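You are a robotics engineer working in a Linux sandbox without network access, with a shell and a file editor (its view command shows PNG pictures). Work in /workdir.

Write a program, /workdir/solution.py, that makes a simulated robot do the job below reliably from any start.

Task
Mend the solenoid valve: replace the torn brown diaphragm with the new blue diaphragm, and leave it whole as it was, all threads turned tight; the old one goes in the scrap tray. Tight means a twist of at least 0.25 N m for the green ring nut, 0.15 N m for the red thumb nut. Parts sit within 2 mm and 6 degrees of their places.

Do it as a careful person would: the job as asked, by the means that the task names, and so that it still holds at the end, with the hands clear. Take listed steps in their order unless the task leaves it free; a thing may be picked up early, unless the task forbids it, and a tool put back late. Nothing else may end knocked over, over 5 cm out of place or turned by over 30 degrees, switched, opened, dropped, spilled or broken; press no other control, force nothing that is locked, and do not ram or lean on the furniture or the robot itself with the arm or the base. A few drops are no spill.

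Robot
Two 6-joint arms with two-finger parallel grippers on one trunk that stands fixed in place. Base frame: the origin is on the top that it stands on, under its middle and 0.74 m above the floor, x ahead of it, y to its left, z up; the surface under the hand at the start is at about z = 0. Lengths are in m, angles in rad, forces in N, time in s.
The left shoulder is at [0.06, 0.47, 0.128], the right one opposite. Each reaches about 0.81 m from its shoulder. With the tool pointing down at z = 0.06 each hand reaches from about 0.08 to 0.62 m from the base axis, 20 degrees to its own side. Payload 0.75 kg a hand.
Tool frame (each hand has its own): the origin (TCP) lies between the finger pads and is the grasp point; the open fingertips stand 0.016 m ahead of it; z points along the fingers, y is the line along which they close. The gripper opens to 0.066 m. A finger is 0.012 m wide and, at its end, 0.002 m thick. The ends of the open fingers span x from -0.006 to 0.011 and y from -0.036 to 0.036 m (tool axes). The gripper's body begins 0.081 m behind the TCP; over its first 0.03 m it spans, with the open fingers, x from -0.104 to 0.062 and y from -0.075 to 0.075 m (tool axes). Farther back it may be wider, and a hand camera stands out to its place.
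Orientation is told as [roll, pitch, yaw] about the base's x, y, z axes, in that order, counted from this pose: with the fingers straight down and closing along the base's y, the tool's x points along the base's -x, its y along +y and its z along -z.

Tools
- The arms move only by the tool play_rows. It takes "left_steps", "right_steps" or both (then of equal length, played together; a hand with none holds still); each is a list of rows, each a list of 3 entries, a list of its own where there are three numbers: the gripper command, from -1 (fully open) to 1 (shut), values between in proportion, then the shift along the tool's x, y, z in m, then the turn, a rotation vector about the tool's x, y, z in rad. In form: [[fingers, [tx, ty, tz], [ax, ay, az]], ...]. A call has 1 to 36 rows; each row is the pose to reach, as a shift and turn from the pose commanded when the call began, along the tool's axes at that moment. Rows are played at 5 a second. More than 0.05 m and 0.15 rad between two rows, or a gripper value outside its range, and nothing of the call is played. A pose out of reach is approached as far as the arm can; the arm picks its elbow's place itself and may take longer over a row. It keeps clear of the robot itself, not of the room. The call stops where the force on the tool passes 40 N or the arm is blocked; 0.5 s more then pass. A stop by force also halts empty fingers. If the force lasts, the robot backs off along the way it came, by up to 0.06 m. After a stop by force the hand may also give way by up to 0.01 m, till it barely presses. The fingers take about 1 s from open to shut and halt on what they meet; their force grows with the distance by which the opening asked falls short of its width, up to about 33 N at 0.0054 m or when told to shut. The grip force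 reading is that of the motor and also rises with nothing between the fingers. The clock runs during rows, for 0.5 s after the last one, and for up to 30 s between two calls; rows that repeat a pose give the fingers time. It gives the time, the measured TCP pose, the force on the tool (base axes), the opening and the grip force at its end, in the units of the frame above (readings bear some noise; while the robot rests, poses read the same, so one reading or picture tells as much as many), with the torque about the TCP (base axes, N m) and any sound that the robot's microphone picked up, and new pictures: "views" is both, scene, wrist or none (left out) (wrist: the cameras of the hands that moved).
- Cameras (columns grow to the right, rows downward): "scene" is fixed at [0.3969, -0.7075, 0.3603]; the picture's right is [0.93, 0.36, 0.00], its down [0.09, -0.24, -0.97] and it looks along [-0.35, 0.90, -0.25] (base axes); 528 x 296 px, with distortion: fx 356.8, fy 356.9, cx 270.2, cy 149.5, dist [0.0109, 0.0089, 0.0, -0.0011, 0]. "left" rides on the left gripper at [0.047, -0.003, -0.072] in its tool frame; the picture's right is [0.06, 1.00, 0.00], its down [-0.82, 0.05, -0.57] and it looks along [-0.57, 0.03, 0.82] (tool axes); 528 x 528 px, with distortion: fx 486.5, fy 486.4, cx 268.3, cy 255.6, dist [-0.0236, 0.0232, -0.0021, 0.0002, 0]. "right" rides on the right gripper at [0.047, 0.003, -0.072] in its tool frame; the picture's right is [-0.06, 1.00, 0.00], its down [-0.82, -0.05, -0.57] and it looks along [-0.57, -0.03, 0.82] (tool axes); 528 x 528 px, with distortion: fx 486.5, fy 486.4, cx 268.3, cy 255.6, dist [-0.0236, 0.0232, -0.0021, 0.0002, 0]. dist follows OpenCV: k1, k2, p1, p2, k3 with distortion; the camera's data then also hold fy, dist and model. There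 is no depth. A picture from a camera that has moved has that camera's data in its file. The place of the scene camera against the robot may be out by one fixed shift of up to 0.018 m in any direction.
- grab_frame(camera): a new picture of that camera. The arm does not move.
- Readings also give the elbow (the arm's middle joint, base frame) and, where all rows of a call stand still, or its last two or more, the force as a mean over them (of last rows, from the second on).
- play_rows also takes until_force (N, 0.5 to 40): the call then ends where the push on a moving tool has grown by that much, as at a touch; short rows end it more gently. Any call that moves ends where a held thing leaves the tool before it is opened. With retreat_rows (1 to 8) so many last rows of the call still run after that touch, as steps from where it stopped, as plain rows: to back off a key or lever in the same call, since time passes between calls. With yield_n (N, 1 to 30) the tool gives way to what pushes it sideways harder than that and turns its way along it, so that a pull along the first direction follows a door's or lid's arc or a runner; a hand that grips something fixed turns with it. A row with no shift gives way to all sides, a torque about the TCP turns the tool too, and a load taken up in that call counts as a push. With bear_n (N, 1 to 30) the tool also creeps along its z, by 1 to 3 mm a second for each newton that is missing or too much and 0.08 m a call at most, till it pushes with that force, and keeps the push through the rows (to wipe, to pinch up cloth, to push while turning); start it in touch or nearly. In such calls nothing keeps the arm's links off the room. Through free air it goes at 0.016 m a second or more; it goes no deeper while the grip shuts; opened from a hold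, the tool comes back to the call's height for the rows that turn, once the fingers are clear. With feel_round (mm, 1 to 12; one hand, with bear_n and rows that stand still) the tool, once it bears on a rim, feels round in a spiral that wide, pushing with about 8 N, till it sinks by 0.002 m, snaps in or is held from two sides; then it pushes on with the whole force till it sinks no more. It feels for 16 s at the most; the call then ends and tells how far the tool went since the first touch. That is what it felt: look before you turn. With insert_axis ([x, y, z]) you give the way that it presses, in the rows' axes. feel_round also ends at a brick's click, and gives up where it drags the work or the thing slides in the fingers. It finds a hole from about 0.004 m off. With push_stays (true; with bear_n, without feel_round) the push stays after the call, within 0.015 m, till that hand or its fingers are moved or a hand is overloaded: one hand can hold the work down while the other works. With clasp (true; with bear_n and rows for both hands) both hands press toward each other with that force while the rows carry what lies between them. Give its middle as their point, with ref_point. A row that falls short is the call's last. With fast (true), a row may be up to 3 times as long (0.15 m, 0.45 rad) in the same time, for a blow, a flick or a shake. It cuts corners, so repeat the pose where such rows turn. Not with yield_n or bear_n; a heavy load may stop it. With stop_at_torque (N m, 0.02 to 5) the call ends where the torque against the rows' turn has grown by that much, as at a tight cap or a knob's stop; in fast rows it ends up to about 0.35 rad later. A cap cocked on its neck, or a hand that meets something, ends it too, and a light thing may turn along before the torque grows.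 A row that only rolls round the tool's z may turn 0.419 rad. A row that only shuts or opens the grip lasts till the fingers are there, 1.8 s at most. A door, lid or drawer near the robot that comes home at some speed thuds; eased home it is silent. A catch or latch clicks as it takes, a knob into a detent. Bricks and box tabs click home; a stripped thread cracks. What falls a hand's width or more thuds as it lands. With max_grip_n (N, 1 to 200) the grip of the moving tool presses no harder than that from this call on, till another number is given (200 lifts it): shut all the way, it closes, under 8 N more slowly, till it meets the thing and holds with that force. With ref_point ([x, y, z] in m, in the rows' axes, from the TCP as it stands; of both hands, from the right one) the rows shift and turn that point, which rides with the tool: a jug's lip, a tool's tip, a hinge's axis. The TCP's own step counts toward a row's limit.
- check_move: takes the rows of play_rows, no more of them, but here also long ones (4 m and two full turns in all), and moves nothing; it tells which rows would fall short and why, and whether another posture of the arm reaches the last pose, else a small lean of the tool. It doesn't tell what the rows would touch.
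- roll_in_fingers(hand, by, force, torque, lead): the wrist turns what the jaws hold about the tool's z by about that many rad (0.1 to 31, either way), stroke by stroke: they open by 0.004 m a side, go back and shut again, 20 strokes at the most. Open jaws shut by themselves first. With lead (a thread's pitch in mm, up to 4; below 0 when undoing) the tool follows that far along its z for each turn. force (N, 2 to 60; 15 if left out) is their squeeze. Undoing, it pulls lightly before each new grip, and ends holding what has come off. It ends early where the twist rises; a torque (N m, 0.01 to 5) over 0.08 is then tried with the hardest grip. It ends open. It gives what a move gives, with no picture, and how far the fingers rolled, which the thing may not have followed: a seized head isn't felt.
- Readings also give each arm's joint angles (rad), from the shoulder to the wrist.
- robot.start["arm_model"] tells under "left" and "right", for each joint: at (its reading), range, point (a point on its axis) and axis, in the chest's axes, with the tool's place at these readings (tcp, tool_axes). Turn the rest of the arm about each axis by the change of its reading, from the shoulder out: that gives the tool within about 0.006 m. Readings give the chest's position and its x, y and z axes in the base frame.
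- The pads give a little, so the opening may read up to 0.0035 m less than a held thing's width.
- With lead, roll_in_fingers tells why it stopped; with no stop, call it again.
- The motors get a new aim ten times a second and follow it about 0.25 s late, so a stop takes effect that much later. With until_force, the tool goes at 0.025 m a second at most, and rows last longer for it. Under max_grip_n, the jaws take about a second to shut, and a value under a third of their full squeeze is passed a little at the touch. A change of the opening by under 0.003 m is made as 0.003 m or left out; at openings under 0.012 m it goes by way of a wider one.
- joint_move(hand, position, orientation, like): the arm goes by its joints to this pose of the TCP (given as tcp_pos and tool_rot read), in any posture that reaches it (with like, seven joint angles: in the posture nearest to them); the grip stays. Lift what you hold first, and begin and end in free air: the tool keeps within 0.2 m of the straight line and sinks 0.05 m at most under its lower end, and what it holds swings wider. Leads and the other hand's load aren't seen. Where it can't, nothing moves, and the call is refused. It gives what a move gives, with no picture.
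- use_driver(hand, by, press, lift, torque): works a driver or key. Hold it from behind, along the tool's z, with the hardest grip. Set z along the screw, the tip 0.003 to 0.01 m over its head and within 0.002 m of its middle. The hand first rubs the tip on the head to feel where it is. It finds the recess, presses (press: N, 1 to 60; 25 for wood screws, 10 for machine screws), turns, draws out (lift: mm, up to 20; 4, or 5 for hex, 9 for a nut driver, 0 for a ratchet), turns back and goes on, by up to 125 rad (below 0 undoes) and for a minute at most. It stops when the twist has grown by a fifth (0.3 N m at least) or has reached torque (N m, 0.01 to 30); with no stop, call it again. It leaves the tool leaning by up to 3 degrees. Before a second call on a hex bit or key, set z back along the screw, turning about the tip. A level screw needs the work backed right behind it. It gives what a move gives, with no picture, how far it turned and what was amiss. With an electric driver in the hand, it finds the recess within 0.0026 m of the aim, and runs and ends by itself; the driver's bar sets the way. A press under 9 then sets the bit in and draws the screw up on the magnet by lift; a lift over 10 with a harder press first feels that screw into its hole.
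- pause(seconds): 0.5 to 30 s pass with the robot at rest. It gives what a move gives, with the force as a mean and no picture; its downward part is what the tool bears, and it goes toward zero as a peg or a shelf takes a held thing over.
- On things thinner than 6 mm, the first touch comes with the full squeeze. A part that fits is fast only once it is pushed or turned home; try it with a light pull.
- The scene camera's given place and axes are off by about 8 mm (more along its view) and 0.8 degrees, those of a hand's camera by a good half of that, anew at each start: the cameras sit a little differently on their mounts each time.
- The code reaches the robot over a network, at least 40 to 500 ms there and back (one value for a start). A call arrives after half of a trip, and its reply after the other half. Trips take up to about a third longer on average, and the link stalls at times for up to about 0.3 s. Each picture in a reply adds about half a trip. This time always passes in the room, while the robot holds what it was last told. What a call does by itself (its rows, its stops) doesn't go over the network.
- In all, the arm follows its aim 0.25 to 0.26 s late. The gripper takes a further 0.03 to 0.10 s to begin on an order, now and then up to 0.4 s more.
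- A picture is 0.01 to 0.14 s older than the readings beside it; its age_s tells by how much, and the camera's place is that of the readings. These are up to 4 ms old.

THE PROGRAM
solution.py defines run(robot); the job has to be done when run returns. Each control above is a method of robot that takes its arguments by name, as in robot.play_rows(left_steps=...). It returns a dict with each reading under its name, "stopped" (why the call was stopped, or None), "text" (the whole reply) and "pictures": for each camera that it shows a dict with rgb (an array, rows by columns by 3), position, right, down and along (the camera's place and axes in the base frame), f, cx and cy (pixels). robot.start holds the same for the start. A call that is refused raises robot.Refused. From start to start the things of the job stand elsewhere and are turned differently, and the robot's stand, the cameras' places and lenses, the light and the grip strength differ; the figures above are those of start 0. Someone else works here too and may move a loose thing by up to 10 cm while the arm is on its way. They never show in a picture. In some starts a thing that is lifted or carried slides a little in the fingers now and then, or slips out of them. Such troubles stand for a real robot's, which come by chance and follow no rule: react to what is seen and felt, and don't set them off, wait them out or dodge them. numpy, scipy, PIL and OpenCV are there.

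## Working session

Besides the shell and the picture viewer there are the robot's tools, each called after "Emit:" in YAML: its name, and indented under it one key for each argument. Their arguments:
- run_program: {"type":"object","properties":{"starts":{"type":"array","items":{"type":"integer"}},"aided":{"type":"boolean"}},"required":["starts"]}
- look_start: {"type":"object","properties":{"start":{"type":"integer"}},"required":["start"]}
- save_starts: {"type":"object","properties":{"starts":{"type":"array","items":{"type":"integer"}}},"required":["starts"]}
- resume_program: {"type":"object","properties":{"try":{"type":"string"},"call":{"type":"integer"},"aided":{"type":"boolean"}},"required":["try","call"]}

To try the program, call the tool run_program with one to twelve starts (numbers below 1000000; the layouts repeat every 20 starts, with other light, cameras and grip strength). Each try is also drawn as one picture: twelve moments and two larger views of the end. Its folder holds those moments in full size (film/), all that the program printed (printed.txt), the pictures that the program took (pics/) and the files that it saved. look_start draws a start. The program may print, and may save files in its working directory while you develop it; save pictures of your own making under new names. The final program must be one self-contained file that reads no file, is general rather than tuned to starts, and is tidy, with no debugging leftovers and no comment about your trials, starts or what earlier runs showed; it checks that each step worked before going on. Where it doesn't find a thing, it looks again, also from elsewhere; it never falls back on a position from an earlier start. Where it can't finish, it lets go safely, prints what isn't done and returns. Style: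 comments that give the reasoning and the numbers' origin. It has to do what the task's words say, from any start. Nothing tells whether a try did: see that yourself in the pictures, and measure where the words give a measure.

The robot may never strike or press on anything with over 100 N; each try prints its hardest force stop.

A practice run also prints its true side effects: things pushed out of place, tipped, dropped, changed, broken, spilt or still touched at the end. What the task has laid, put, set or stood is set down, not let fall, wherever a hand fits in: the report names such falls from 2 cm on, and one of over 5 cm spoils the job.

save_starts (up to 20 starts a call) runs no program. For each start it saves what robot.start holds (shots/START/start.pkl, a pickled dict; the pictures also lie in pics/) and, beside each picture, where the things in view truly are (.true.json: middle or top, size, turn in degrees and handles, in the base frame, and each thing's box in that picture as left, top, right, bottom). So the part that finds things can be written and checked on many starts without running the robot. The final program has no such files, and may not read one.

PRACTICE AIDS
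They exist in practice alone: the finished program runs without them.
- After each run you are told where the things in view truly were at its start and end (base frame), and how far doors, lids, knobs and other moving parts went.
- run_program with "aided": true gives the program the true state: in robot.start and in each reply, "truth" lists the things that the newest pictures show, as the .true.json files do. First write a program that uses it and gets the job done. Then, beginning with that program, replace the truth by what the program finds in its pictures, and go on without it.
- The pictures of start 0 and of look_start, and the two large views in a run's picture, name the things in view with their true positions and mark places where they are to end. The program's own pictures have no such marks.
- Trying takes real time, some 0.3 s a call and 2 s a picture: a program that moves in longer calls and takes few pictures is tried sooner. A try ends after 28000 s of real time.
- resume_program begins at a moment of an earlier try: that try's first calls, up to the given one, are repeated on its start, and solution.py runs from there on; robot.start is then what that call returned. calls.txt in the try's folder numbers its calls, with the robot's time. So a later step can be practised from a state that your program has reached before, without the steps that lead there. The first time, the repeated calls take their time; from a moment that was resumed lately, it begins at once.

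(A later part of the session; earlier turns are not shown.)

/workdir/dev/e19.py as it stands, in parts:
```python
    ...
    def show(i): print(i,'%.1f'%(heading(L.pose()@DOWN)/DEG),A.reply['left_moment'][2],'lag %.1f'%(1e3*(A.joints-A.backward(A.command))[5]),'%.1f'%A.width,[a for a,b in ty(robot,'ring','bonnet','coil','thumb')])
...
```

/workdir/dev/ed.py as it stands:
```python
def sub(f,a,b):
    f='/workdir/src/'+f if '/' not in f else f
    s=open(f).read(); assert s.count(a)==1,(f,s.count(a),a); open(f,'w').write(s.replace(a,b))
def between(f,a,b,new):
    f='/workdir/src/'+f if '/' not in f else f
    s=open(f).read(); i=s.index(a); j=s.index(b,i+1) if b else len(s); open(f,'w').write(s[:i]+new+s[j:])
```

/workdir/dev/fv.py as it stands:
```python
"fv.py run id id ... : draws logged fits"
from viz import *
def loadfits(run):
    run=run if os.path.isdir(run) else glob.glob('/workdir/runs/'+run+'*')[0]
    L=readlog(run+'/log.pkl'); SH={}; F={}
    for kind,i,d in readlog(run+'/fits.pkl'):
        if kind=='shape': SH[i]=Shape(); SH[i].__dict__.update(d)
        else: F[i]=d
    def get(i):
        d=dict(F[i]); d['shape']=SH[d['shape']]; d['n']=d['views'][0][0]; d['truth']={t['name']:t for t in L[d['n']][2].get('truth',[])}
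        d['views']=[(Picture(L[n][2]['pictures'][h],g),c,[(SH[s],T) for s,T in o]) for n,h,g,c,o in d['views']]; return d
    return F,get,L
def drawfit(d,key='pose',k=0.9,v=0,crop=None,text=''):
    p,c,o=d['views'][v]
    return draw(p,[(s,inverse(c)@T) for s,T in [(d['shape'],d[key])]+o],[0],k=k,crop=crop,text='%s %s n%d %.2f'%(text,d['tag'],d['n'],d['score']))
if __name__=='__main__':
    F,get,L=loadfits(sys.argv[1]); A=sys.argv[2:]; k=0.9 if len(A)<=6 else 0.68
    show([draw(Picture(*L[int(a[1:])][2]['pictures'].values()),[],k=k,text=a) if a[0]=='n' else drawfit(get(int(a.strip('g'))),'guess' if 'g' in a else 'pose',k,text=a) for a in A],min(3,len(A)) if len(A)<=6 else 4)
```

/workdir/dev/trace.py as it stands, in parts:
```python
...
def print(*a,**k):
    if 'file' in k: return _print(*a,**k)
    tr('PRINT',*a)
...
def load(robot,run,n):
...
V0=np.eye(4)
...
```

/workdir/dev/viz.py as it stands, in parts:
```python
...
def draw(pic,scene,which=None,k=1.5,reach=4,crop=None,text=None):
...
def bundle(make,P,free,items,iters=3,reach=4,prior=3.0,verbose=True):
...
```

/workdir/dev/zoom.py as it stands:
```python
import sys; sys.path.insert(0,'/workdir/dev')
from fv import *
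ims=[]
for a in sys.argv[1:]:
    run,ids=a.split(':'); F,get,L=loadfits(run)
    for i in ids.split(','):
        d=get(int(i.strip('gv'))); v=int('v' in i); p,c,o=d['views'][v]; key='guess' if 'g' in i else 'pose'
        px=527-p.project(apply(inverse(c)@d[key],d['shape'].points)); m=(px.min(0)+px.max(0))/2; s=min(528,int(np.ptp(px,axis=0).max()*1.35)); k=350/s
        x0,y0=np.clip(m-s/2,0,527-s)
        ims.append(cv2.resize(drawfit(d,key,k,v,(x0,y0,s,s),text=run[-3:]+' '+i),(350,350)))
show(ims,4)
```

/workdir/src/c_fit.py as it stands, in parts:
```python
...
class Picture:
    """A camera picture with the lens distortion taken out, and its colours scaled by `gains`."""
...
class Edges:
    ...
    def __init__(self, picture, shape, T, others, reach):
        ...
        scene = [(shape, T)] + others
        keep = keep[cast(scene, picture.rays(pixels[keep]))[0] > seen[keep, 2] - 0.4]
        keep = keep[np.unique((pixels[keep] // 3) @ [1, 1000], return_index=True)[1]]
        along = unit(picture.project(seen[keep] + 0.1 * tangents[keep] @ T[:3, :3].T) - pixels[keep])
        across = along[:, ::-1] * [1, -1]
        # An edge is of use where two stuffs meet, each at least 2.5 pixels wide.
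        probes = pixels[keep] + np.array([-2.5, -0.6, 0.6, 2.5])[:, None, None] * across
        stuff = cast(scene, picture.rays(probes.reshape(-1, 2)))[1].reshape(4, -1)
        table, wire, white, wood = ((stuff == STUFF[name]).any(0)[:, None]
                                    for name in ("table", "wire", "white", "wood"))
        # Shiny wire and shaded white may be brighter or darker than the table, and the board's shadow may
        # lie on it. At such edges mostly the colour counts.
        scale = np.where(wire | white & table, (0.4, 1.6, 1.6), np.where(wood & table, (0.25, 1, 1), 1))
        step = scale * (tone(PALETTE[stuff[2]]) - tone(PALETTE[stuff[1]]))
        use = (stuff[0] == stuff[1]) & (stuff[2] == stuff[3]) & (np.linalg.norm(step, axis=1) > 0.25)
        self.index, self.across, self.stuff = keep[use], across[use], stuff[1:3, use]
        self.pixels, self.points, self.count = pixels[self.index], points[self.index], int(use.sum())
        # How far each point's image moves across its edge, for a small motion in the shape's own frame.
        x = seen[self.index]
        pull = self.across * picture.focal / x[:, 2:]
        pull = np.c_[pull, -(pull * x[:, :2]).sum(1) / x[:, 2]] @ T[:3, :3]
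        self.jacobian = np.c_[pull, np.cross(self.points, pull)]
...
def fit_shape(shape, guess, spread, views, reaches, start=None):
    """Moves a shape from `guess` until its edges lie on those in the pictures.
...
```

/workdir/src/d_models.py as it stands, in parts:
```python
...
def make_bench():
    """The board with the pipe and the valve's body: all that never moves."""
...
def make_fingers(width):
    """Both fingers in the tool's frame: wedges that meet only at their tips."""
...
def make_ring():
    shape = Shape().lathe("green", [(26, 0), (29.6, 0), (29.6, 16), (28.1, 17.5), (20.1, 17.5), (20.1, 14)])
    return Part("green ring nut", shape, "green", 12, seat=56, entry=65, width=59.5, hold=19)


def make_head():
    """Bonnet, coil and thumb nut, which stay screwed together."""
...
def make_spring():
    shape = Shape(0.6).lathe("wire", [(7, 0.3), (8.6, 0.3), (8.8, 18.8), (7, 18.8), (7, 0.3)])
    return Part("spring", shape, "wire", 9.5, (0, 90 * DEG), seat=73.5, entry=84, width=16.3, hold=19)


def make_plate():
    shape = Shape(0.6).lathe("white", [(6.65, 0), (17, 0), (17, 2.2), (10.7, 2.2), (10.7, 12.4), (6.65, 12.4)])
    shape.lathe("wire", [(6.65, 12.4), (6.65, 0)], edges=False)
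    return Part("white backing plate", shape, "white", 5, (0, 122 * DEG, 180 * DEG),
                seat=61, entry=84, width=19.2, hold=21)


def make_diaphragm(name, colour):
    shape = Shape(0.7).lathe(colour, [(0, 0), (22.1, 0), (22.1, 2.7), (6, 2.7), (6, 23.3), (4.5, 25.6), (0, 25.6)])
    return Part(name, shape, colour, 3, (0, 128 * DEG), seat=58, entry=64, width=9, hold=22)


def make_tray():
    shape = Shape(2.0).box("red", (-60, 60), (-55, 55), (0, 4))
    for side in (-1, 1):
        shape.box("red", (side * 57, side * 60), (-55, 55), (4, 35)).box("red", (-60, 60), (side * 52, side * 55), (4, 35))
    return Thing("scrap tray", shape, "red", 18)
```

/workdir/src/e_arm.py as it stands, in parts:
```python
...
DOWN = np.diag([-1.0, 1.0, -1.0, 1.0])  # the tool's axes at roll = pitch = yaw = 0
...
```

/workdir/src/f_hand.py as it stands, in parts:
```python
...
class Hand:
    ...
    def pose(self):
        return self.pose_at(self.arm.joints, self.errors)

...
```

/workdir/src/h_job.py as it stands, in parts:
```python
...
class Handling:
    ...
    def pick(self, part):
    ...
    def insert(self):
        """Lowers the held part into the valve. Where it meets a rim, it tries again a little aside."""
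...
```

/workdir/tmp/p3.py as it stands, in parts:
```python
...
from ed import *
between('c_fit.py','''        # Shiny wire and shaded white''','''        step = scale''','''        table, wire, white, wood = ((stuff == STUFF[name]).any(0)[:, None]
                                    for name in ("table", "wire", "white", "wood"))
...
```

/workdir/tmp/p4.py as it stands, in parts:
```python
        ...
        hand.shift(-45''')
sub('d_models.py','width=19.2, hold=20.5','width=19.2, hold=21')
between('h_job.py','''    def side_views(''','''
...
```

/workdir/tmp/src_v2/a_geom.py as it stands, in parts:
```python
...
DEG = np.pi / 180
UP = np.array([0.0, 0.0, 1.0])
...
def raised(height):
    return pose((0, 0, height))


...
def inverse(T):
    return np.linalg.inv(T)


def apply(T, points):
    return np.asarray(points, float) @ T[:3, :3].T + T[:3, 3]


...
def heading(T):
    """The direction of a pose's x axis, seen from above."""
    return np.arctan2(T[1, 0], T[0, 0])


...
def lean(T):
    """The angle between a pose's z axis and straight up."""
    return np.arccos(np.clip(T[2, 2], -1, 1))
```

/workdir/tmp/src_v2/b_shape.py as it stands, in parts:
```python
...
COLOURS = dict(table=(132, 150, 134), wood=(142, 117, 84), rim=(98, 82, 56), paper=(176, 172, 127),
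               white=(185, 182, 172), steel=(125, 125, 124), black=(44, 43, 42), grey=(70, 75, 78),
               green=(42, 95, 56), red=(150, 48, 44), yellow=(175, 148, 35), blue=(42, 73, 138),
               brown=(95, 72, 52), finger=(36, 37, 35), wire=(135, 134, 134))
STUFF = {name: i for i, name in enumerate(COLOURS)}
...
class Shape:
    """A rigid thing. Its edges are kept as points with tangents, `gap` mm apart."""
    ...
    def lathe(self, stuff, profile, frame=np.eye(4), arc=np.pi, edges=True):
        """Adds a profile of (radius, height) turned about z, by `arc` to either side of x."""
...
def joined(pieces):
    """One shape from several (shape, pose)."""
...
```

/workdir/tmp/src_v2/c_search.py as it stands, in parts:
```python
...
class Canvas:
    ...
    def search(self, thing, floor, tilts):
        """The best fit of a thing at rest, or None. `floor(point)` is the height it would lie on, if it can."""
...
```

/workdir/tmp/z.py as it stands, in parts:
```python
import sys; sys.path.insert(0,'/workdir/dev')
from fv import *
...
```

```bash
cd /workdir; cat > tmp/p5.py <<'E'
import sys; sys.path.insert(0,'/workdir/dev')
from ed import *
sub('d_models.py','''    shape = Shape(0.6).lathe("wire", [(7, 0.3), (8.6, 0.3), (8.8, 18.8), (7, 18.8), (7, 0.3)])
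''','''    shape = Shape(0.6).lathe("wire", [(8.8, 19.2), (8.6, 0.3), (7, 0.3), (7, 19.2)])
    shape.lathe("matte", [(7, 19.25), (8.8, 19.25)], edges=False)
''')
sub('b_shape.py','wire=(135, 134, 134))','wire=(135, 134, 134), matte=(105, 104, 104))')
between('c_fit.py','''        table, wire, white, wood''','''        step = scale''','''        table, wire, matte, white, wood = ((stuff[1:3] == STUFF[name]).any(0)[:, None]
                                           for name in ("table", "wire", "matte", "white", "wood"))
        # Where the brightness may step either way, mostly the colour counts: beside the spring's shiny ribs,
        # between the table and what is grey or shaded white, and where the board's shadow may lie.
        scale = np.select([wire, (matte | white) & table, wood & table],
                          [(0.08, 1.6, 1.6), (0.4, 1.6, 1.6), (0.25, 1, 1)], 1)
''')
sub('d_models.py','shape.lathe("wire", [(6.65, 12.4), (6.65, 0)], edges=False)','shape.lathe("matte", [(6.65, 12.4), (6.65, 0)], edges=False)')
E
python3 tmp/p5.py; cd dev; cat > sp2.py <<'E'
from fv import *
np.set_printoptions(precision=2,suppress=True,linewidth=200)
def obj(c,d): o=c.__new__(c); o.__dict__.update(d); return o
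D=pickle.load(open('/workdir/tmp/spring.pkl','rb'))
for d in D: d['views']=[(obj(Picture,p),c,[(obj(Shape,s),T) for s,T in o]) for p,c,o in d['views']]
def make(P):
    s=Shape(0.6).lathe("wire", [(P['rt'], P['h']), (P['rb'], P['b']), (P['ri2'], P['b2']), (P['ri'], P['h'])])
    return s.lathe("matte", [(P['ri'], P['h']+.05), (P['rt'], P['h']+.05)], edges=False)
def ev(S,held=([1.5,0.2,2,0.005,0.04,0.03],(30,12,4)),bad=True,noise=0):
    R={}; rng=np.random.default_rng(1)
    for d in D:
        M=d['M']; sh=joined([(S,M)]); sp,re=held if d['kind']=='held' else (d['spread'],d['reaches'])
        g=d['guess']
        if d['kind']=='held': g=pose(d['true']-apply(g@M,(0,0,9.6)))@g@pose(noise*rng.normal(size=3)*[1,0,1])
        f=fit_shape(sh,g,sp,d['views'],re); T=f.pose@M; e=apply(T,(0,0,9.6))-d['true']; d['new']=(sh,f)
        R.setdefault(d['kind'],[]).append(np.r_[e,lean(T)/DEG-d['tilt'],f.score,f.count])
        if bad and (np.linalg.norm(e)>2 or f.score<0.55): print('  ',d['id'],d['kind'],R[d['kind']][-1])
    for k,r in R.items(): r=np.array(r); print(k,len(r),'mean',r.mean(0),'std',r.std(0),'min',r[:,4:].min(0))
if __name__=='__main__':
    P=dict(rt=8.8,h=19.2,rb=8.6,b=0.3,ri=7,ri2=7,b2=0.3)
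    ev(make(P))
E
python3 sp2.py
```

```text
   rt5#91 held [ 0.35 -2.23 -4.88  3.12  0.93 42.  ]
   rt5#96 seat [-0.33 -0.08 -1.15  0.07  0.37 35.  ]
   rt5#111 seat [-0.21 -0.28 -1.03  0.33  0.37 38.  ]
   rt5#124 seat [-0.03  0.47 -1.81  0.61  0.37 38.  ]
   rt5#126 seat [ 0.44  2.21 -1.17  0.08  0.29 55.  ]
   rt5#128 held [ 0.29 -2.46 -4.86  2.59  0.89 44.  ]
   rt5#135 seat [-0.11 -0.38 -1.69  0.19  0.3  40.  ]
   rt5#144 seat [-0.01 -0.37 -1.08  0.11  0.38 42.  ]
   rt5#148 held [ 0.   -2.   -4.78  3.62  0.79 39.  ]
   rt5#157 seat [-0.26 -0.04 -0.97  0.13  0.4  43.  ]
   rt5#161 held [ 0.06 -2.01 -5.09  2.85  0.79 43.  ]
   rt5#167 held [ 0.07 -2.82 -5.13 -2.39  0.76 67.  ]
   rt5#170 seat [-0.1  -0.03 -0.73  0.35  0.35 37.  ]
   rt5#183 seat [-0.17  0.37 -0.65  0.19  0.29 38.  ]
   rt6#52 held [  1.38   1.47   1.08   2.71   0.91 117.  ]
   rt6#110 held [-0.04 -2.26  2.9   3.36  0.68 78.  ]
   rt6#112 held [ -0.01   5.44 -10.66   1.27   0.54  69.  ]
   108#55 held [ -0.68  -1.04  -3.06   2.99   0.9  113.  ]
   108#94 table [ -0.11  -1.13  -2.16   1.09   0.9  111.  ]
   108#96 held [-0.24  2.21  2.06  3.79  0.68 56.  ]
   108#105 held [-0.43  2.05  2.54  4.88  0.57 56.  ]
   111#54 held [ -0.79  -0.92  -1.67   2.27   0.92 119.  ]
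   111#97 held [-0.36  1.52  2.73  4.77  0.63 63.  ]
   112#55 held [  1.36   1.33  -1.29   2.81   0.91 107.  ]
   112#57 table [  1.31  -0.15  -1.57   0.67   0.87 113.  ]
   112#93 table [  1.62  -1.07  -2.08   1.05   0.8  110.  ]
   114#107 held [-0.61  2.05  2.4   4.8   0.61 67.  ]
   115#53 held [ -0.89   1.5   -1.1    2.97   0.97 116.  ]
   115#55 table [ -1.37   1.76  -0.9    0.53   0.75 116.  ]
   115#99 table [ -1.31   2.02  -1.09   0.42   0.78 119.  ]
   115#101 held [-0.01 -2.52  2.23  5.14  0.69 72.  ]
   116#93 held [ 0.19 -2.31  2.67  4.87  0.62 71.  ]
   116#104 held [ 0.49 -2.47  3.62  5.41  0.62 66.  ]
   117#97 held [ 0.18  0.24 -3.09 -6.61  0.51 69.  ]
   118#136 held [-0.01 -2.55 -5.25 -2.67  0.73 49.  ]
seat 60 mean [-0.09  0.15 -0.15  0.27  0.85 71.15] std [ 0.28  0.42  0.63  0.25  0.22 28.66] min [ 0.29 35.  ]
held 101 mean [-0.04 -0.04 -0.35  0.69  0.83 75.89] std [ 0.4   1.15  1.88  1.93  0.11 21.53] min [ 0.51 39.  ]
table 33 mean [  0.22  -0.03  -0.56   0.81   0.82 117.  ] std [0.6  0.74 0.66 0.44 0.06 4.93] min [  0.67 106.  ]
```

```bash
cd /workdir; cat > dev/slides.py <<'E'
import glob,re,sys
for run in sorted(sum((glob.glob('/workdir/runs/'+a+'*') for a in sys.argv[1:]),[])):
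    out=[];name=''
    for l in open(run+'/trace.txt'):
        m=re.search(r'== pick (.*) t ',l)
        if m: name=m.group(1).split()[-1][:2] if 'diaph' not in l else m.group(1)[:2]; out.append('|'+name); first=1
        m=re.search(r'regard #\d+ (\S+)/\d+ \[(.*?)\] \[(.*?)\] w (\S+).*tilt (\d+)',l)
        if m:
            p=list(map(float,m.group(2).split())); t=list(map(float,m.group(3).split())); z=p[2]-dict(he=58,sp=19,pl=21,to=22,ne=22)[name]
            if first or abs(z-pz)>1.2 or abs(p[0]-px)>1.2: out.append('%.0f,%.0f%s'%(p[0],z,'t'+m.group(5) if int(m.group(5))>2 else ''))
            first=0; pz=z; px=p[0]
    print(run[-3:],' '.join(out).replace('-0','0'))
E
python3 dev/slides.py 037 038
```

```text
rt0 
rt2 |he 0,-1 |sp -2,0 |pl 0,-1 |to 0,-2 |ne 0,1 |pl 1,-2 |sp 1,0 |sp 1,-1 |he 0,0
rt4 |he 0,-2 |sp -1,-1 |pl -1,-1 |to 1,-2 |to 0,-1 |ne 0,-3 |pl -1,0 0,-3t4 |sp 1,-3 |he 0,-1
rt5 |he -1,0 |sp 0,-2 |pl -1,-1 |to 0,0 |to -1,0 |ne -1,0 |pl 0,-2 |sp 0,-1 |sp 0,-3 |sp -1,2 0,-2t3 |sp -3,0 -1,-2 |sp 0,-2 |sp -2,0 -1,-2 |sp -1,0 0,-2 1,0 |sp -1,0 1,-2 1,-1
rt6 |he -1,0 |sp -1,0 |pl -1,-3 |to 0,-1 |ne 1,-1 |pl 1,-2 |pl 0,-3 |pl 1,-2 |sp 1,-1 |he 0,0
rt7 |he -1,-2 |sp -1,-1 |pl 0,-1 |to 0,-3 |ne 0,-1 |ne -1,-1 |ne 0,-3 |pl -1,2 0,-2t6 |sp 1,0 |he 0,0
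108 |he 0,-2 |sp -1,-1 |pl 0,-1 |to -1,-1 |to -1,0 |ne -1,0 |pl 0,-2 |sp 0,-3 |sp 0,-1 0,1 |he
109 |he 0,-2 |sp 0,-1 |pl 0,-2 |to 0,-2 |ne -1,-1 |ne 0,0 |pl 1,-2 |sp 1,-1 |he -1,-2
110 |he -1,0 |sp -1,-1 |pl -1,-1 |to 0,0 |to |to |to |to |to |to
111 |he -1,0 |sp -1,0 |pl 0,0 |to -1,-1 |ne 1,-2 |pl 0,-1 |sp 0,-3 |he 0,0
112 |he 1,-1 |sp -1,-1 |pl -1,-3 |to -2,-2 |ne 0,-1 1,-3 |pl 0,4 1,-1t8 |sp 0,-1 2,-2 |he 0,-2
113 |he 0,0 |sp -1,0 |pl 1,-1 |to 2,-3 |to 0,-3 |ne -1,0 |pl 0,-2 0,2 |sp -1,0 |he -1,0
114 |he 0,-1 |sp -1,-1 |pl 0,-3 |to 1,-2 |to 0,3 |ne 0,-1 |pl 0,2 1,-1t4 |sp 1,-4 |sp 0,-2 |sp 1,-2 |he -1,0 -3,0t3
115 |he -1,-1 |sp -1,-1 |pl 0,-2 |to 0,-1 |ne 0,-3 0,-1 |pl -2,4 -1,2t6 -1,0t4 |sp 0,-2 |he -1,-2
116 |he 0,-1 |sp -1,-1 |pl 0,-3 |to 0,-2 |ne 1,-1 |pl -1,3 0,-1t6 |sp -1,6 |sp 0,0 |he 0,-1
117 |he 0,0 |sp -1,-2 |pl 0,-2 |to 1,-3 |to 0,-1 |ne 0,-2 |pl 0,-2 |sp -4,1 -5,3t6 |sp
118 |he -1,0 |sp 0,1 |pl -2,-3 |to 0,-2 |to -1,-1 |ne 1,1 |pl 1,1 1,-1t4 |pl -1,0 0,-3t3 |pl 1,-1 |sp 2,-1 |sp -1,5 0,2t4 |he 0,-1 |he 1,2
119 |he -2,-5 |sp -1,0 |pl -1,-2 |to 1,-2 |ne 0,-1 |pl 0,2 0,-1t5 |sp -1,3 0,1t3 |sp 1,-1 |he -1,-1
```

```bash
cd /workdir; cat > dev/slides.py <<'E'
"true foot depth in hand minus nominal (and estimate error) per grip"
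import glob,re,sys
for run in sorted(sum((glob.glob('/workdir/runs/'+a+'*') for a in sys.argv[1:]),[])):
    out=[];name=''
    for l in open(run+'/trace.txt'):
        m=re.search(r'== pick (.*) t ',l)
        if m: name=m.group(1).split()[-1][:2] if 'diaph' not in l else m.group(1)[:2]
        m=re.search(r'regard (#\d+) (\S+)/\d+ \[(.*?)\] \[(.*?)\] w (\S+) (\S+) (\S+) (\S+) .*lean (\S+) TRUE (\S+) (\S+) foot (\S+).*tilt (\d+)',l)
        if m:
            g=m.groups(); p=list(map(float,g[2].split())); z=p[2]-dict(he=58,sp=19,pl=21,to=22,ne=22)[name]; ez=float(g[7])-float(g[11]); et=float(g[12])-float(g[8])
            exy=max(abs(float(g[5])-float(g[9])),abs(float(g[6])-float(g[10])))
            if not -3.5<z+ez<1.5: out.append('%s%s SLID %.0f'%(name,g[0],z+ez))
            if abs(ez)>2.5 or abs(et)>2.5 or exy>2.8: out.append('%s%s err z%.0f t%.0f xy%.0f'%(name,g[0],ez,et,exy))
    print(run.split('start')[-1],'; '.join(out))
E
python3 dev/slides.py 037 038
```

```text
0 
2 to#65 err z1 t-3 xy0
4 
5 sp#115 err z-4 t-4 xy0; sp#152 err z0 t-3 xy0; sp#165 err z0 t-5 xy1; sp#178 err z-0 t-4 xy1; sp#180 err z-0 t5 xy1
6 
7 pl#101 err z-4 t-6 xy1
108 
109 sp#54 err z1 t-3 xy1; to#65 err z3 t0 xy2
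110 
111 ne#75 err z2 t-3 xy1; ne#77 SLID 2; ne#77 err z4 t3 xy0; ne#79 SLID 2; ne#79 err z4 t3 xy0
112 pl#84 err z-5 t-6 xy1
113 sp#54 err z-0 t-3 xy1; to#63 err z4 t-2 xy0; to#68 err z2 t-3 xy3; pl#84 SLID 2; sp#95 err z-0 t-3 xy1
114 to#71 SLID 3; pl#87 err z-3 t-4 xy1
115 sp#53 err z-1 t-3 xy2; ne#73 err z3 t-3 xy0; ne#75 err z4 t3 xy0; ne#77 SLID 2; ne#77 err z5 t3 xy0; pl#88 err z-5 t-5 xy1; pl#90 SLID 2; pl#90 err z-0 t3 xy2
116 pl#82 err z-4 t-6 xy1; sp#93 err z-6 t-0 xy2; sp#95 err z-6 t-0 xy2; sp#97 err z-6 t-0 xy2
117 sp#93 err z-2 t-5 xy4; sp#95 err z-4 t6 xy4; sp#97 err z-4 t6 xy4
118 pl#90 err z-3 t-3 xy0; pl#103 err z-3 t-3 xy0; sp#134 SLID 2; sp#134 err z-3 t-2 xy1; sp#136 SLID 2; sp#138 SLID 2; he#156 SLID 2; he#158 SLID 2
119 he#49 SLID -4; pl#85 err z-3 t-5 xy1; sp#96 err z-2 t-3 xy1
```

```bash
cd /workdir/dev; grep -h "regard #7[579] " ../runs/038_start111/trace.txt | cut -c1-150;  grep -h "regard #7[357] " ../runs/038_start115/trace.txt| cut -c1-150; grep -h "regard #63 " ../runs/038_start113/trace.txt| cut -c1-150;  python3 zoom.py 038_start111:75g,79 038_start115:77,88g,88,90 038_start113:63 038_start112:84
```

```text
220  regard #75 0.82/136 [ 1.  -0.  19.9] [-3.6 -0.1] w 8.4 149.2 1.1 98.4 yaw -0 lean 2.8 TRUE 149 0 foot 96 yaw 42 tilt 0
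230  regard #77 0.80/138 [ 0.9 -0.1 19.7] [-3.2 -0.1] w 8.4 150.8 0.8 67.9 yaw -0 lean 0.2 TRUE 151 1 foot 64 yaw 42 tilt 3
236  regard #79 0.79/138 [ 1.  -0.1 19.6] [-3.8 -0.1] w 8.4 149.9 0.1 68.3 yaw 0 lean 0.4 TRUE 150 0 foot 64 yaw 42 tilt 3
212  regard #73 0.79/140 [ 0.5  0.2 19.1] [-3.1  0.1] w 8.4 149.7 -1.3 97.2 yaw 1 lean 3.2 TRUE 150 -1 foot 94 yaw 176 tilt 0
217  regard #75 0.81/145 [ 0.6  0.2 18.5] [-3.4  0.3] w 8.4 150.8 -0.4 68.3 yaw 1 lean 0.2 TRUE 151 0 foot 64 yaw 176 tilt 3
228  regard #77 0.79/140 [ 0.7  0.2 18.3] [-3.5  0.4] w 8.4 150.3 -0.2 68.2 yaw 1 lean 0.2 TRUE 150 0 foot 63 yaw 176 tilt 3
205  regard #63 0.77/152 [ 1.7  0.  18.7] [-1.9  0. ] w 8.5 150.4 -9.2 35.6 yaw -90 lean 1.5 TRUE 150 -9 foot 32 yaw -90 tilt 0
```

View /workdir/tmp/a.png

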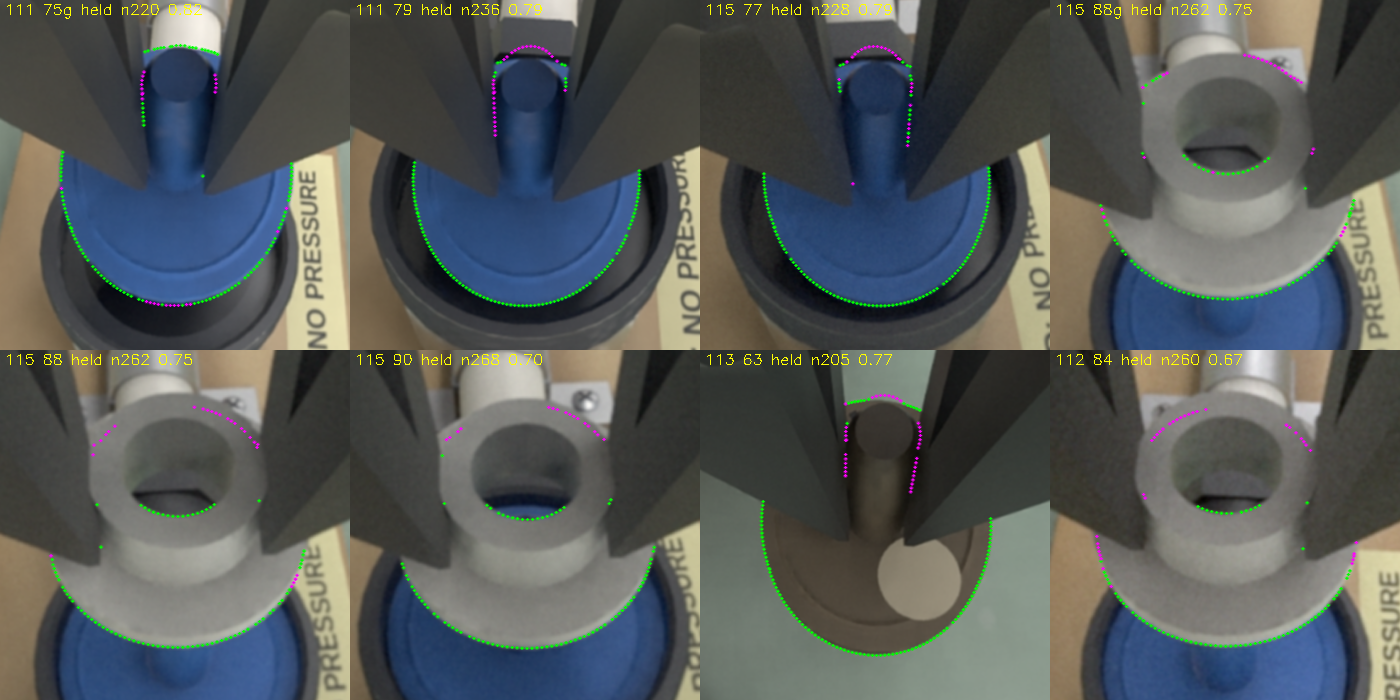

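```bash
cd /workdir/dev; rm ../tmp/spring.pkl; cat > ds.py <<'E'
"data set of logged part fits, with truth"
from fv import *
np.set_printoptions(precision=2,suppress=True,linewidth=200)
TN=dict(head='grey valve bonnet',spring='valve spring',plate='white backing plate',old='torn brown diaphragm',new='new blue diaphragm',ring='green ring nut',tray='scrap tray')
MID=dict(head=36,spring=9.7,plate=6.5,old=12.9,new=12.9,ring=9,tray=17.7)
def kind(s):
    N=list(COLOURS); st=[N[l[0]] for l in s.lathes]; b=[N[l[0]] for l in s.blocks]
    if 'wood' in b: return 'bench',None
    if 'finger' in b: return 'fingers',None
    if 'grey' in st: return 'head',(np.linalg.solve(s.lathes[0][2],s.lathes[-1][2])[2,3] if 'green' in st else None)
    if 'red' in b: return 'tray',None
    return dict(green='ring',wire='spring',white='plate',brown='old',blue='new')[st[0]],None
def shapes():
    S=dict(bench=make_bench(),head=make_head().shape,tray=make_tray().shape,ring=make_ring().shape,spring=make_spring().shape,plate=make_plate().shape,old=make_diaphragm('','brown').shape,new=make_diaphragm('','blue').shape)
    return lambda k,w=0: make_fingers(w) if k[0]=='fingers' else S[k[0]] if k[1] is None else joined([(S['head'],np.eye(4)),(S['ring'],raised(k[1]))])
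def collect(run):
    F,get,L=loadfits(run); out=[]
    r=[x for x in L[0][2].get('truth',[]) if 'ring nut' in x['name']]
    if not r: return []
    r=r[0]; V0=pose((r['centre'][0]*1e3,r['centre'][1]*1e3,0),(0,0,r['yaw']*DEG))
    for i,e in F.items():
        if e['tag']=='cal': continue
        d=get(i); k=kind(d['shape']); t=[t for t in L[d['n']][2]['truth'] if t['name']==TN[k[0]] and t.get('centre') is not None]
        if not t: continue
        t=t[0]; V=[T for sh,T in d['views'][0][2] if kind(sh)[0]=='bench'][0]
        vs=[(L[n][2]['pictures'][h],g,c,[(kind(s),T) for s,T in o],1e3*L[n-1][2].get(h+'_width',0) or 1e3*L[n-2][2][h+'_width']) for (n,h,g,c,_),(_,_,o) in zip(e['views'],d['views'])]
        out.append(dict(id=run.split('start')[-1]+'#%d'%i,run=run,k=k,held=e['tag']=='held',M=d['shape'].lathes[0][2] if d['shape'].lathes else np.eye(4),guess=d['guess'],pose=d['pose'],score=d['score'],spread=d['spread'],reaches=d['reaches'],raw=vs,V=V,true=apply(V@inverse(V0),1e3*np.array(t['centre'])),tilt=t.get('tilt',0),n=d['n'],tag=e['tag']))
    return out
def data(test):
    get=shapes()
    for f in sorted(glob.glob('/workdir/tmp/ds/*.pkl')):
        for d in pickle.load(open(f,'rb')):
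            if test(d):
                d['views']=[(Picture(p,g),c,[(get(k,w),T) for k,T in o]) for p,g,c,o,w in d['raw']]; d['width']=d['raw'][0][4]; d['tool']=d['raw'][0][3][0][1]; d['shape']=get(d['k']); yield d
if __name__=='__main__':
    os.makedirs('/workdir/tmp/ds',exist_ok=True)
    for a in sys.argv[1:]:
        for run in sorted(glob.glob('/workdir/runs/'+a+'*')): pickle.dump(collect(run),open('/workdir/tmp/ds/'+os.path.basename(run)+'.pkl','wb'))
E
python3 ds.py 037 038; du -sh ../tmp/ds; cat > sq2.py <<'E'
from ds import *
square=pose((0,0,12))@DOWN
for d in data(lambda d:d['held'] and d['k'][0]=='new' and d['tilt']<2 and d['true'][2]>60):
    R=d['tool']@square; T=pose(d['true']-12.9*R[:3,2],R[:3,:3]); H=inverse(d['tool'])@T; H[1,3]=0; o=[]
    for q in (0.79,0.82,0.85,0.88,0.91):
        sh=joined([(d['shape'],np.diag([1,q,1,1])@inverse(square)@H)])
        f=fit_shape(sh,R,[1.5,0.2,2,0.005,0.006,0.03],d['views'],(30,12,4)); e=apply(f.pose@inverse(square)@H,(0,0,12.9))-d['true']; o.append('%.2f %4.1f'%(f.score,e[2]))
    print(d['id'],'%.1f'%d['width'],' | '.join(o))
E
python3 sq2.py | awk 'NR%2==0'
```

```text
904M	../tmp/ds
4#74 8.6 0.51  1.6 | 0.79  1.6 | 0.86 -0.1 | 0.65 -1.2 | 0.34 -1.2
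5#74 8.8 0.57  1.5 | 0.83  1.7 | 0.89  0.1 | 0.79 -1.1 | 0.48 -1.6
6#71 8.7 0.73  8.4 | 0.69  2.0 | 0.92  0.5 | 0.85 -1.0 | 0.42 -1.3
6#75 8.7 0.53  0.9 | 0.79  1.8 | 0.94  0.2 | 0.82 -1.4 | 0.39 -2.7
7#74 8.6 0.41  1.2 | 0.82  1.5 | 0.85 -0.1 | 0.63 -0.9 | 0.50 -0.4
7#83 8.6 0.64  1.6 | 0.89  1.2 | 0.89 -0.6 | 0.53 -1.0 | 0.47 -0.5
7#92 8.6 0.55  1.2 | 0.86  1.2 | 0.89 -0.6 | 0.67 -1.5 | 0.49 -0.9
108#76 8.8 0.59  0.7 | 0.89  0.5 | 0.92 -0.9 | 0.82 -5.7 | 0.83 -9.7
108#80 8.8 0.75  6.1 | 0.89  0.6 | 0.91 -1.0 | 0.85 -6.0 | 0.35 -3.2
109#76 8.7 0.50  0.6 | 0.89  1.5 | 0.89 -0.3 | 0.71 -1.3 | 0.40 -3.0
112#75 8.4 0.71  5.8 | 0.82  0.7 | 0.89 -0.9 | 0.76 -5.5 | 0.85 -9.2
113#74 8.9 0.59  0.7 | 0.75  1.5 | 0.91  0.1 | 0.83 -1.2 | 0.54 -2.1
114#78 8.8 0.44  0.7 | 0.77  1.2 | 0.90 -0.5 | 0.88 -2.2 | 0.45 -2.0
115#73 8.4 0.40  2.7 | 0.86  0.7 | 0.88 -1.0 | 0.73 -2.1 | 0.54 -1.3
115#81 8.7 0.73  8.0 | 0.81  2.3 | 0.82 -0.1 | 0.83 -3.1 | 0.80 -7.3
116#76 8.7 0.70  7.8 | 0.84  2.7 | 0.93  0.0 | 0.74 -2.7 | 0.83 -7.5
117#77 8.6 0.71  7.5 | 0.81  2.1 | 0.91  0.3 | 0.82 -3.7 | 0.85 -7.5
118#77 8.7 0.55  1.0 | 0.82  1.3 | 0.87 -0.7 | 0.66 -1.8 | 0.88 -9.1
118#81 8.7 0.68  6.4 | 0.84  0.9 | 0.87 -1.2 | 0.70 -3.7 | 0.88 -9.5
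119#74 8.6 0.51  0.8 | 0.74  1.3 | 0.85  0.2 | 0.67 -0.8 | 0.82 -7.7
119#78 8.6 0.71  7.6 | 0.69  1.8 | 0.83 -0.1 | 0.76 -4.3 | 0.86 -8.2
```

```bash
cd /workdir; cat > tmp/p6.py <<'E'
import sys; sys.path.insert(0,'/workdir/dev')
from ed import *
between('c_fit.py','''        # Where the brightness may''','''        step = scale''','''        # Where the brightness may step either way, mostly the colour counts: beside the spring's shiny ribs,
        # between the ground and what is grey or shaded white, and where the board's shadow may lie.
        scale = np.select([wire, (matte | white) & table, (matte | white | table) & wood],
                          [(0.08, 1.6, 1.6), (0.4, 1.6, 1.6), (0.25, 1, 1)], 1)
''')
E
python3 tmp/p6.py; cd dev; cat > hd.py <<'E'
from ds import *
square=pose((0,0,12))@DOWN; rng=np.random.default_rng(0); R={}
for d in data(lambda d:d['held'] and d['tilt']<2 and d['k'][0] in sys.argv[1:]):
    k=d['k'][0]; Rr=d['tool']@square; T=d['pose']@d['M']
    T=pose(d['true']-MID[k]*UP,(0,0,heading(T))); H0=inverse(d['tool'])@T; H0[1,3]=0
    q=np.clip((d['width']+1.4)/12,0.85,1) if k in('old','new') else 1
    for mode,N in (('still',pose(rng.normal(size=3)*[0.6,0,1])),('slid',pose(rng.normal(size=3)*[1.5,0,1]-[0,0,3],(0,0.06*rng.normal(),0)))):
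        H=square@N@inverse(square)@H0; sh=joined([(d['shape'],np.diag([1,q,1,1])@inverse(square)@H)]); r=[]
        for sp,re in (([0.7,0.2,1,0.005,0.006,0.03],(12,4)),([2,0.2,3,0.005,0.06,0.03],(40,12,4))):
            f=fit_shape(sh,Rr,sp,d['views'],re); P=f.pose@inverse(square)@H; e=(inverse(d['tool'])@P)[:3,3]-H0[:3,3]; r.append([e[0],e[2],lean(P)/DEG,f.score,f.count])
        R.setdefault((k,mode),[]).append((d['id'],r))
for (k,mode),v in R.items():
    a=np.array([r for _,r in v]); pick=a[:,1,3]>a[:,0,3]+0.15; b=np.where(pick[:,None],a[:,1],a[:,0]); bad=(abs(b[:,0])>1.8)|(abs(b[:,1])>3)|(b[:,2]>4)
    print(k,mode,len(a),'loose %d'%pick.sum(),'mean',b.mean(0),'std',b.std(0)[:4],'min %.2f'%b[:,3].min(),'bad',bad.sum())
    for i in np.flatnonzero(bad)[:4]: print('    ',v[i][0],a[i,0],a[i,1])
E
(python3 hd.py spring head > ../tmp/o1 & python3 hd.py plate old new > ../tmp/o2; wait); cat ../tmp/o[12]
```

```text
head still 48 loose 0 mean [  0.15  -0.15   0.47   0.72 306.62] std [0.63 0.52 0.3  0.04] min 0.63 bad 0
head slid 48 loose 12 mean [  0.19  -0.09   0.64   0.71 306.96] std [0.73 0.55 0.39 0.05] min 0.58 bad 1
     2#47 [  2.26   1.35   1.46   0.61 275.  ] [  1.35   1.02   0.42   0.68 271.  ]
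spring still 85 loose 7 mean [ 0.06 -0.02  0.58  0.82 75.65] std [0.7  0.95 0.96 0.11] min 0.41 bad 4
     6#52 [  2.49   1.62   0.09   0.31 121.  ] [ -1.83  -1.28   2.63   0.91 117.  ]
     111#101 [ 1.    5.45  0.07  0.41 66.  ] [-0.8   7.65  0.75  0.33 85.  ]
     115#53 [ -1.91   1.28   1.48   0.8  113.  ] [ -1.94   0.92   3.01   0.97 117.  ]
     116#104 [ 0.5   1.82  0.16  0.28 64.  ] [ 1.28 -3.21  5.35  0.67 63.  ]
spring slid 85 loose 24 mean [-0.59  2.37  3.21  0.74 74.67] std [1.51 3.19 2.59 0.2 ] min 0.25 bad 41
     2#101 [-0.47  1.72  5.19  0.84 58.  ] [ 0.37  4.66  3.62  0.34 56.  ]
     2#105 [ 0.15  1.63  6.03  0.88 59.  ] [ 0.07  0.97  2.74  0.91 58.  ]
     5#100 [-1.37  5.16  4.1   0.89 37.  ] [-1.35  4.99  3.73  0.88 40.  ]
     5#102 [-1.54  4.01  6.65  0.47 73.  ] [-0.51  4.91  9.47  0.34 98.  ]
plate still 58 loose 0 mean [ -0.41  -0.18   0.17   0.87 196.09] std [0.43 0.56 0.1  0.09] min 0.65 bad 0
plate slid 58 loose 18 mean [ -0.45  -0.02   1.12   0.85 194.64] std [0.46 0.65 1.06 0.11] min 0.60 bad 3
     4#57 [ -0.18   0.22   4.92   0.68 189.  ] [ -0.55  -0.11   0.41   0.82 199.  ]
     114#87 [ -0.36   1.73   4.2    0.75 173.  ] [ -0.23  -0.19   0.31   0.85 185.  ]
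     117#57 [ -1.85  -0.28   1.46   0.87 203.  ] [ -1.7   -0.32   0.45   0.85 202.  ]
old still 24 loose 0 mean [ -0.86   0.09   0.26   0.86 138.79] std [0.85 0.65 0.15 0.02] min 0.83 bad 2
     113#68 [ -3.71  -0.02   0.21   0.88 132.  ] [ -3.8    0.26   0.88   0.85 137.  ]
     117#68 [ -2.18   1.37   0.23   0.9  143.  ] [ -2.21   1.43   0.33   0.9  140.  ]
old slid 24 loose 0 mean [ -1.05   0.94   2.51   0.84 137.21] std [0.89 0.86 1.52 0.05] min 0.72 bad 6
     4#62 [ -0.53   1.52   5.96   0.82 137.  ] [ -0.91   0.12   1.02   0.86 144.  ]
     6#64 [ -0.92   0.33   5.96   0.78 140.  ] [ -0.37  -0.46   0.77   0.87 141.  ]
     113#68 [ -3.84   0.45   1.17   0.81 135.  ] [ -3.82   0.33   1.01   0.87 135.  ]
     115#67 [ -1.5    1.58   4.41   0.89 134.  ] [ -1.29   0.8    2.16   0.87 135.  ]
new still 43 loose 0 mean [ -0.53   0.28   0.23   0.88 138.07] std [0.37 0.48 0.14 0.04] min 0.80 bad 0
new slid 43 loose 0 mean [ -0.64   1.16   2.61   0.84 135.65] std [0.45 0.75 1.7  0.05] min 0.75 bad 10
     4#74 [  0.07   1.97   5.84   0.84 126.  ] [ -0.2    0.15   0.75   0.86 138.  ]
     4#76 [ -1.33   2.46   7.01   0.76 135.  ] [ -0.61   0.29   1.52   0.88 136.  ]
     6#75 [ -0.71   1.22   4.37   0.9  147.  ] [ -0.27  -0.15   0.92   0.94 142.  ]
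     7#74 [ -0.53   2.13   5.85   0.77 132.  ] [ -0.91   0.48   2.37   0.84 140.  ]
```

```bash
cd /workdir/dev; sed -i "s/R.setdefault((k,mode),\[\]).append((d\['id'\],r))/R.setdefault((k,mode+('T' if d['true'][2]<60 else 'H' if d['true'][2]>110 else 'V')),[]).append((d['id'],r)); IM.append((d,sh,f,r)) if mode=='slid' and abs(r[1][1])>3 else 0/; s/^square=/IM=[];square=/; s/bad=(abs(b\[:,0\])>1.8)|(abs(b\[:,1\])>3)|(b\[:,2\]>4)/bad=(abs(b[:,0])>2.2)|(b[:,1]>6)|(b[:,1]<-2.5)/; s/+0.15; b=/+0.05; b=/" hd.py; cat >> hd.py <<'E'
ims=[]
for d,sh,f,r in IM[::max(1,len(IM)//8)][:8]:
    p,c,o=d['views'][0]; ims.append(draw(p,[(s,inverse(c)@T) for s,T in [(sh,f.pose)]+o],[0],k=350/170,crop=(175,195,170,170),text='%s %.2f z%.0f'%(d['id'],f.score,r[1][1])))
if ims: show(ims,4)
E
python3 hd.py spring
```

```text
spring stillT 17 loose 14 mean [ -1.19   0.33   2.53   0.92 115.71] std [0.59 0.97 0.66 0.06] min 0.75 bad 0
spring slidT 17 loose 14 mean [ -1.24   0.48   2.73   0.91 113.71] std [0.61 1.03 0.61 0.06] min 0.76 bad 0
spring stillH 31 loose 6 mean [ 0.29 -0.03  0.89  0.78 55.94] std [0.59 1.54 1.6  0.11] min 0.55 bad 2
     108#105 [ 0.06 -0.1   0.1   0.6  45.  ] [ 1.08 -2.94  6.22  0.65 55.  ]
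     116#104 [ 0.44 -0.67  0.12  0.55 53.  ] [ 1.29 -3.19  5.31  0.63 62.  ]
spring slidH 31 loose 21 mean [-1.78  4.71  4.7   0.73 59.77] std [2.57 5.98 4.83 0.15] min 0.42 bad 13
     5#91 [-0.04  3.85  2.28  0.3  60.  ] [-3.22 10.81 11.51  0.5  66.  ]
     5#174 [-3.07  2.26  5.31  0.57 61.  ] [-3.84 11.03 15.13  0.37 65.  ]
     108#96 [ 0.64  0.01  2.99  0.44 55.  ] [-5.   11.61  8.22  0.58 57.  ]
     108#105 [-0.89  2.14  3.77  0.44 61.  ] [-5.56 12.56  8.43  0.7  44.  ]
spring stillV 37 loose 2 mean [ 0.27 -0.17  0.22  0.85 74.38] std [0.32 0.39 0.37 0.08] min 0.61 bad 0
spring slidV 37 loose 8 mean [-0.02  2.35  2.19  0.72 69.86] std [2.04 3.23 1.86 0.17] min 0.39 bad 6
     5#106 [ 3.2   3.77  0.36  0.47 64.  ] [ 0.2   5.28  3.1   0.45 60.  ]
     6#112 [-2.14  5.46  2.75  0.42 83.  ] [-6.64 12.76  0.97  0.71 69.  ]
     6#114 [ 1.25  4.63  3.34  0.32 96.  ] [-6.78 13.17  0.21  0.72 71.  ]
     108#107 [ 3.24  4.4   2.53  0.5  54.  ] [ 1.8   2.88  1.65  0.39 51.  ]
```

View /workdir/tmp/a.png

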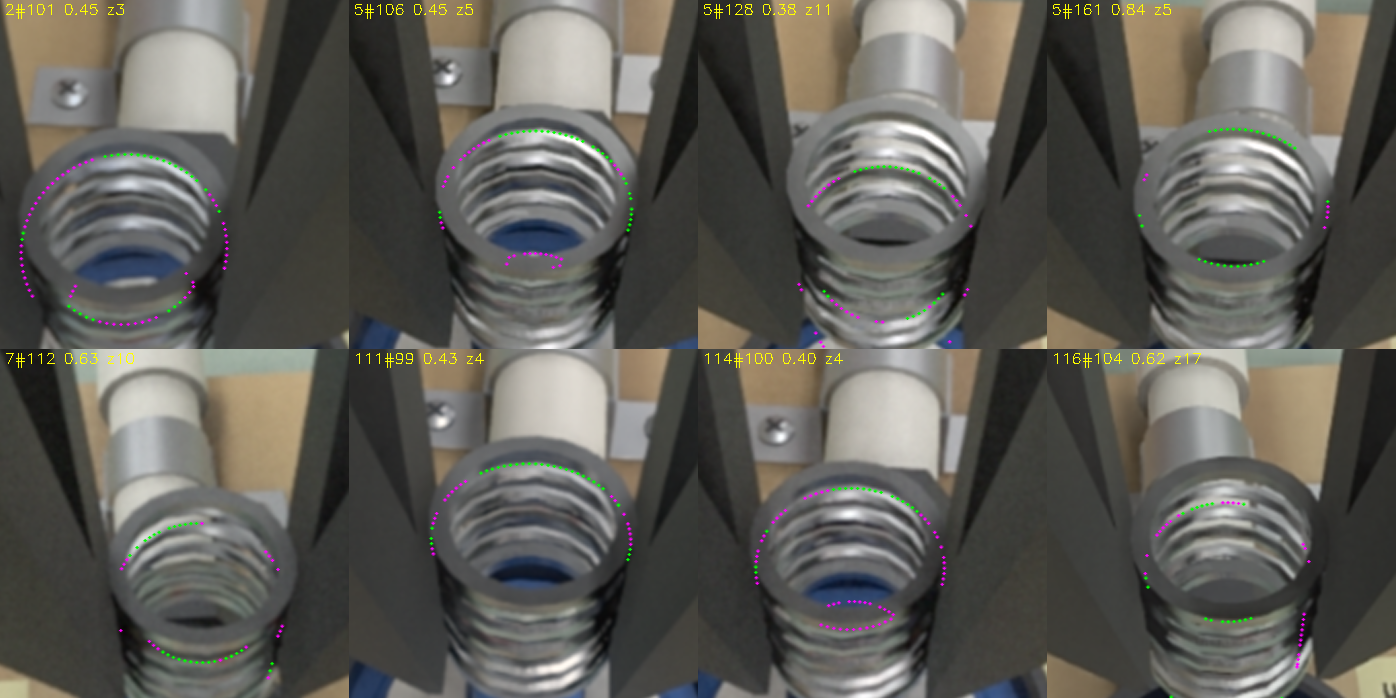

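```bash
cd /workdir/dev; cat > sp3.py <<'E'
from ds import *
def make(P):
    s=Shape(0.6).lathe("wire", [(P['rt'], P['h']), (P['rb'], P['b']), (P['ri2'], P['b2']), (P['ri'], P['h'])])
    return s.lathe("matte", [(P['ri'], P['h']+.05), (P['rt'], P['h']+.05)], edges=False)
items=[]
for d in data(lambda d:d['k'][0]=='spring' and d['tilt']<2 and d['score']>0.5 and d['true'][2]<110):
    T=d['pose']@d['M']; foot=d['true']-9.7*UP
    if not d['held']: foot[2]=0 if foot[2]<30 else 73.5
    for p,c,o in d['views']:
        items.append(dict(pic=p,T=inverse(c)@pose(foot,(0,0,heading(T))),fing=[(s,inverse(c)@X) for s,X in o],spread=[1,1,0.6 if d['held'] else 0.05,.001,.001,.001],d=d))
P=dict(rt=8.8,h=19.2,rb=8.6,b=0.3,ri=7,ri2=7,b2=0.3); S=make(P)
for I in items: f=fit_shape(S,I['T'],I['spread'],[(I['pic'],np.eye(4),I['fing'])],(12,4)); I['T']=f.pose; I['s']=f.score
items=[I for I in items if I['s']>0.55]; print(len(items))
print(fmt(bundle(make,P,list(P),items,5)))
E
python3 sp3.py
```

```text
156
iter 0 score 0.859 min 0.62 max step 1.09
iter 1 score 0.872 min 0.60 max step 0.25
iter 2 score 0.876 min 0.58 max step 0.04
iter 3 score 0.876 min 0.40 max step 0.05
iter 4 score 0.878 min 0.56 max step 0.07
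rt=8.80, h=19.06, rb=8.58, b=0.44, ri=7.12, ri2=7.01, b2=1.50
```

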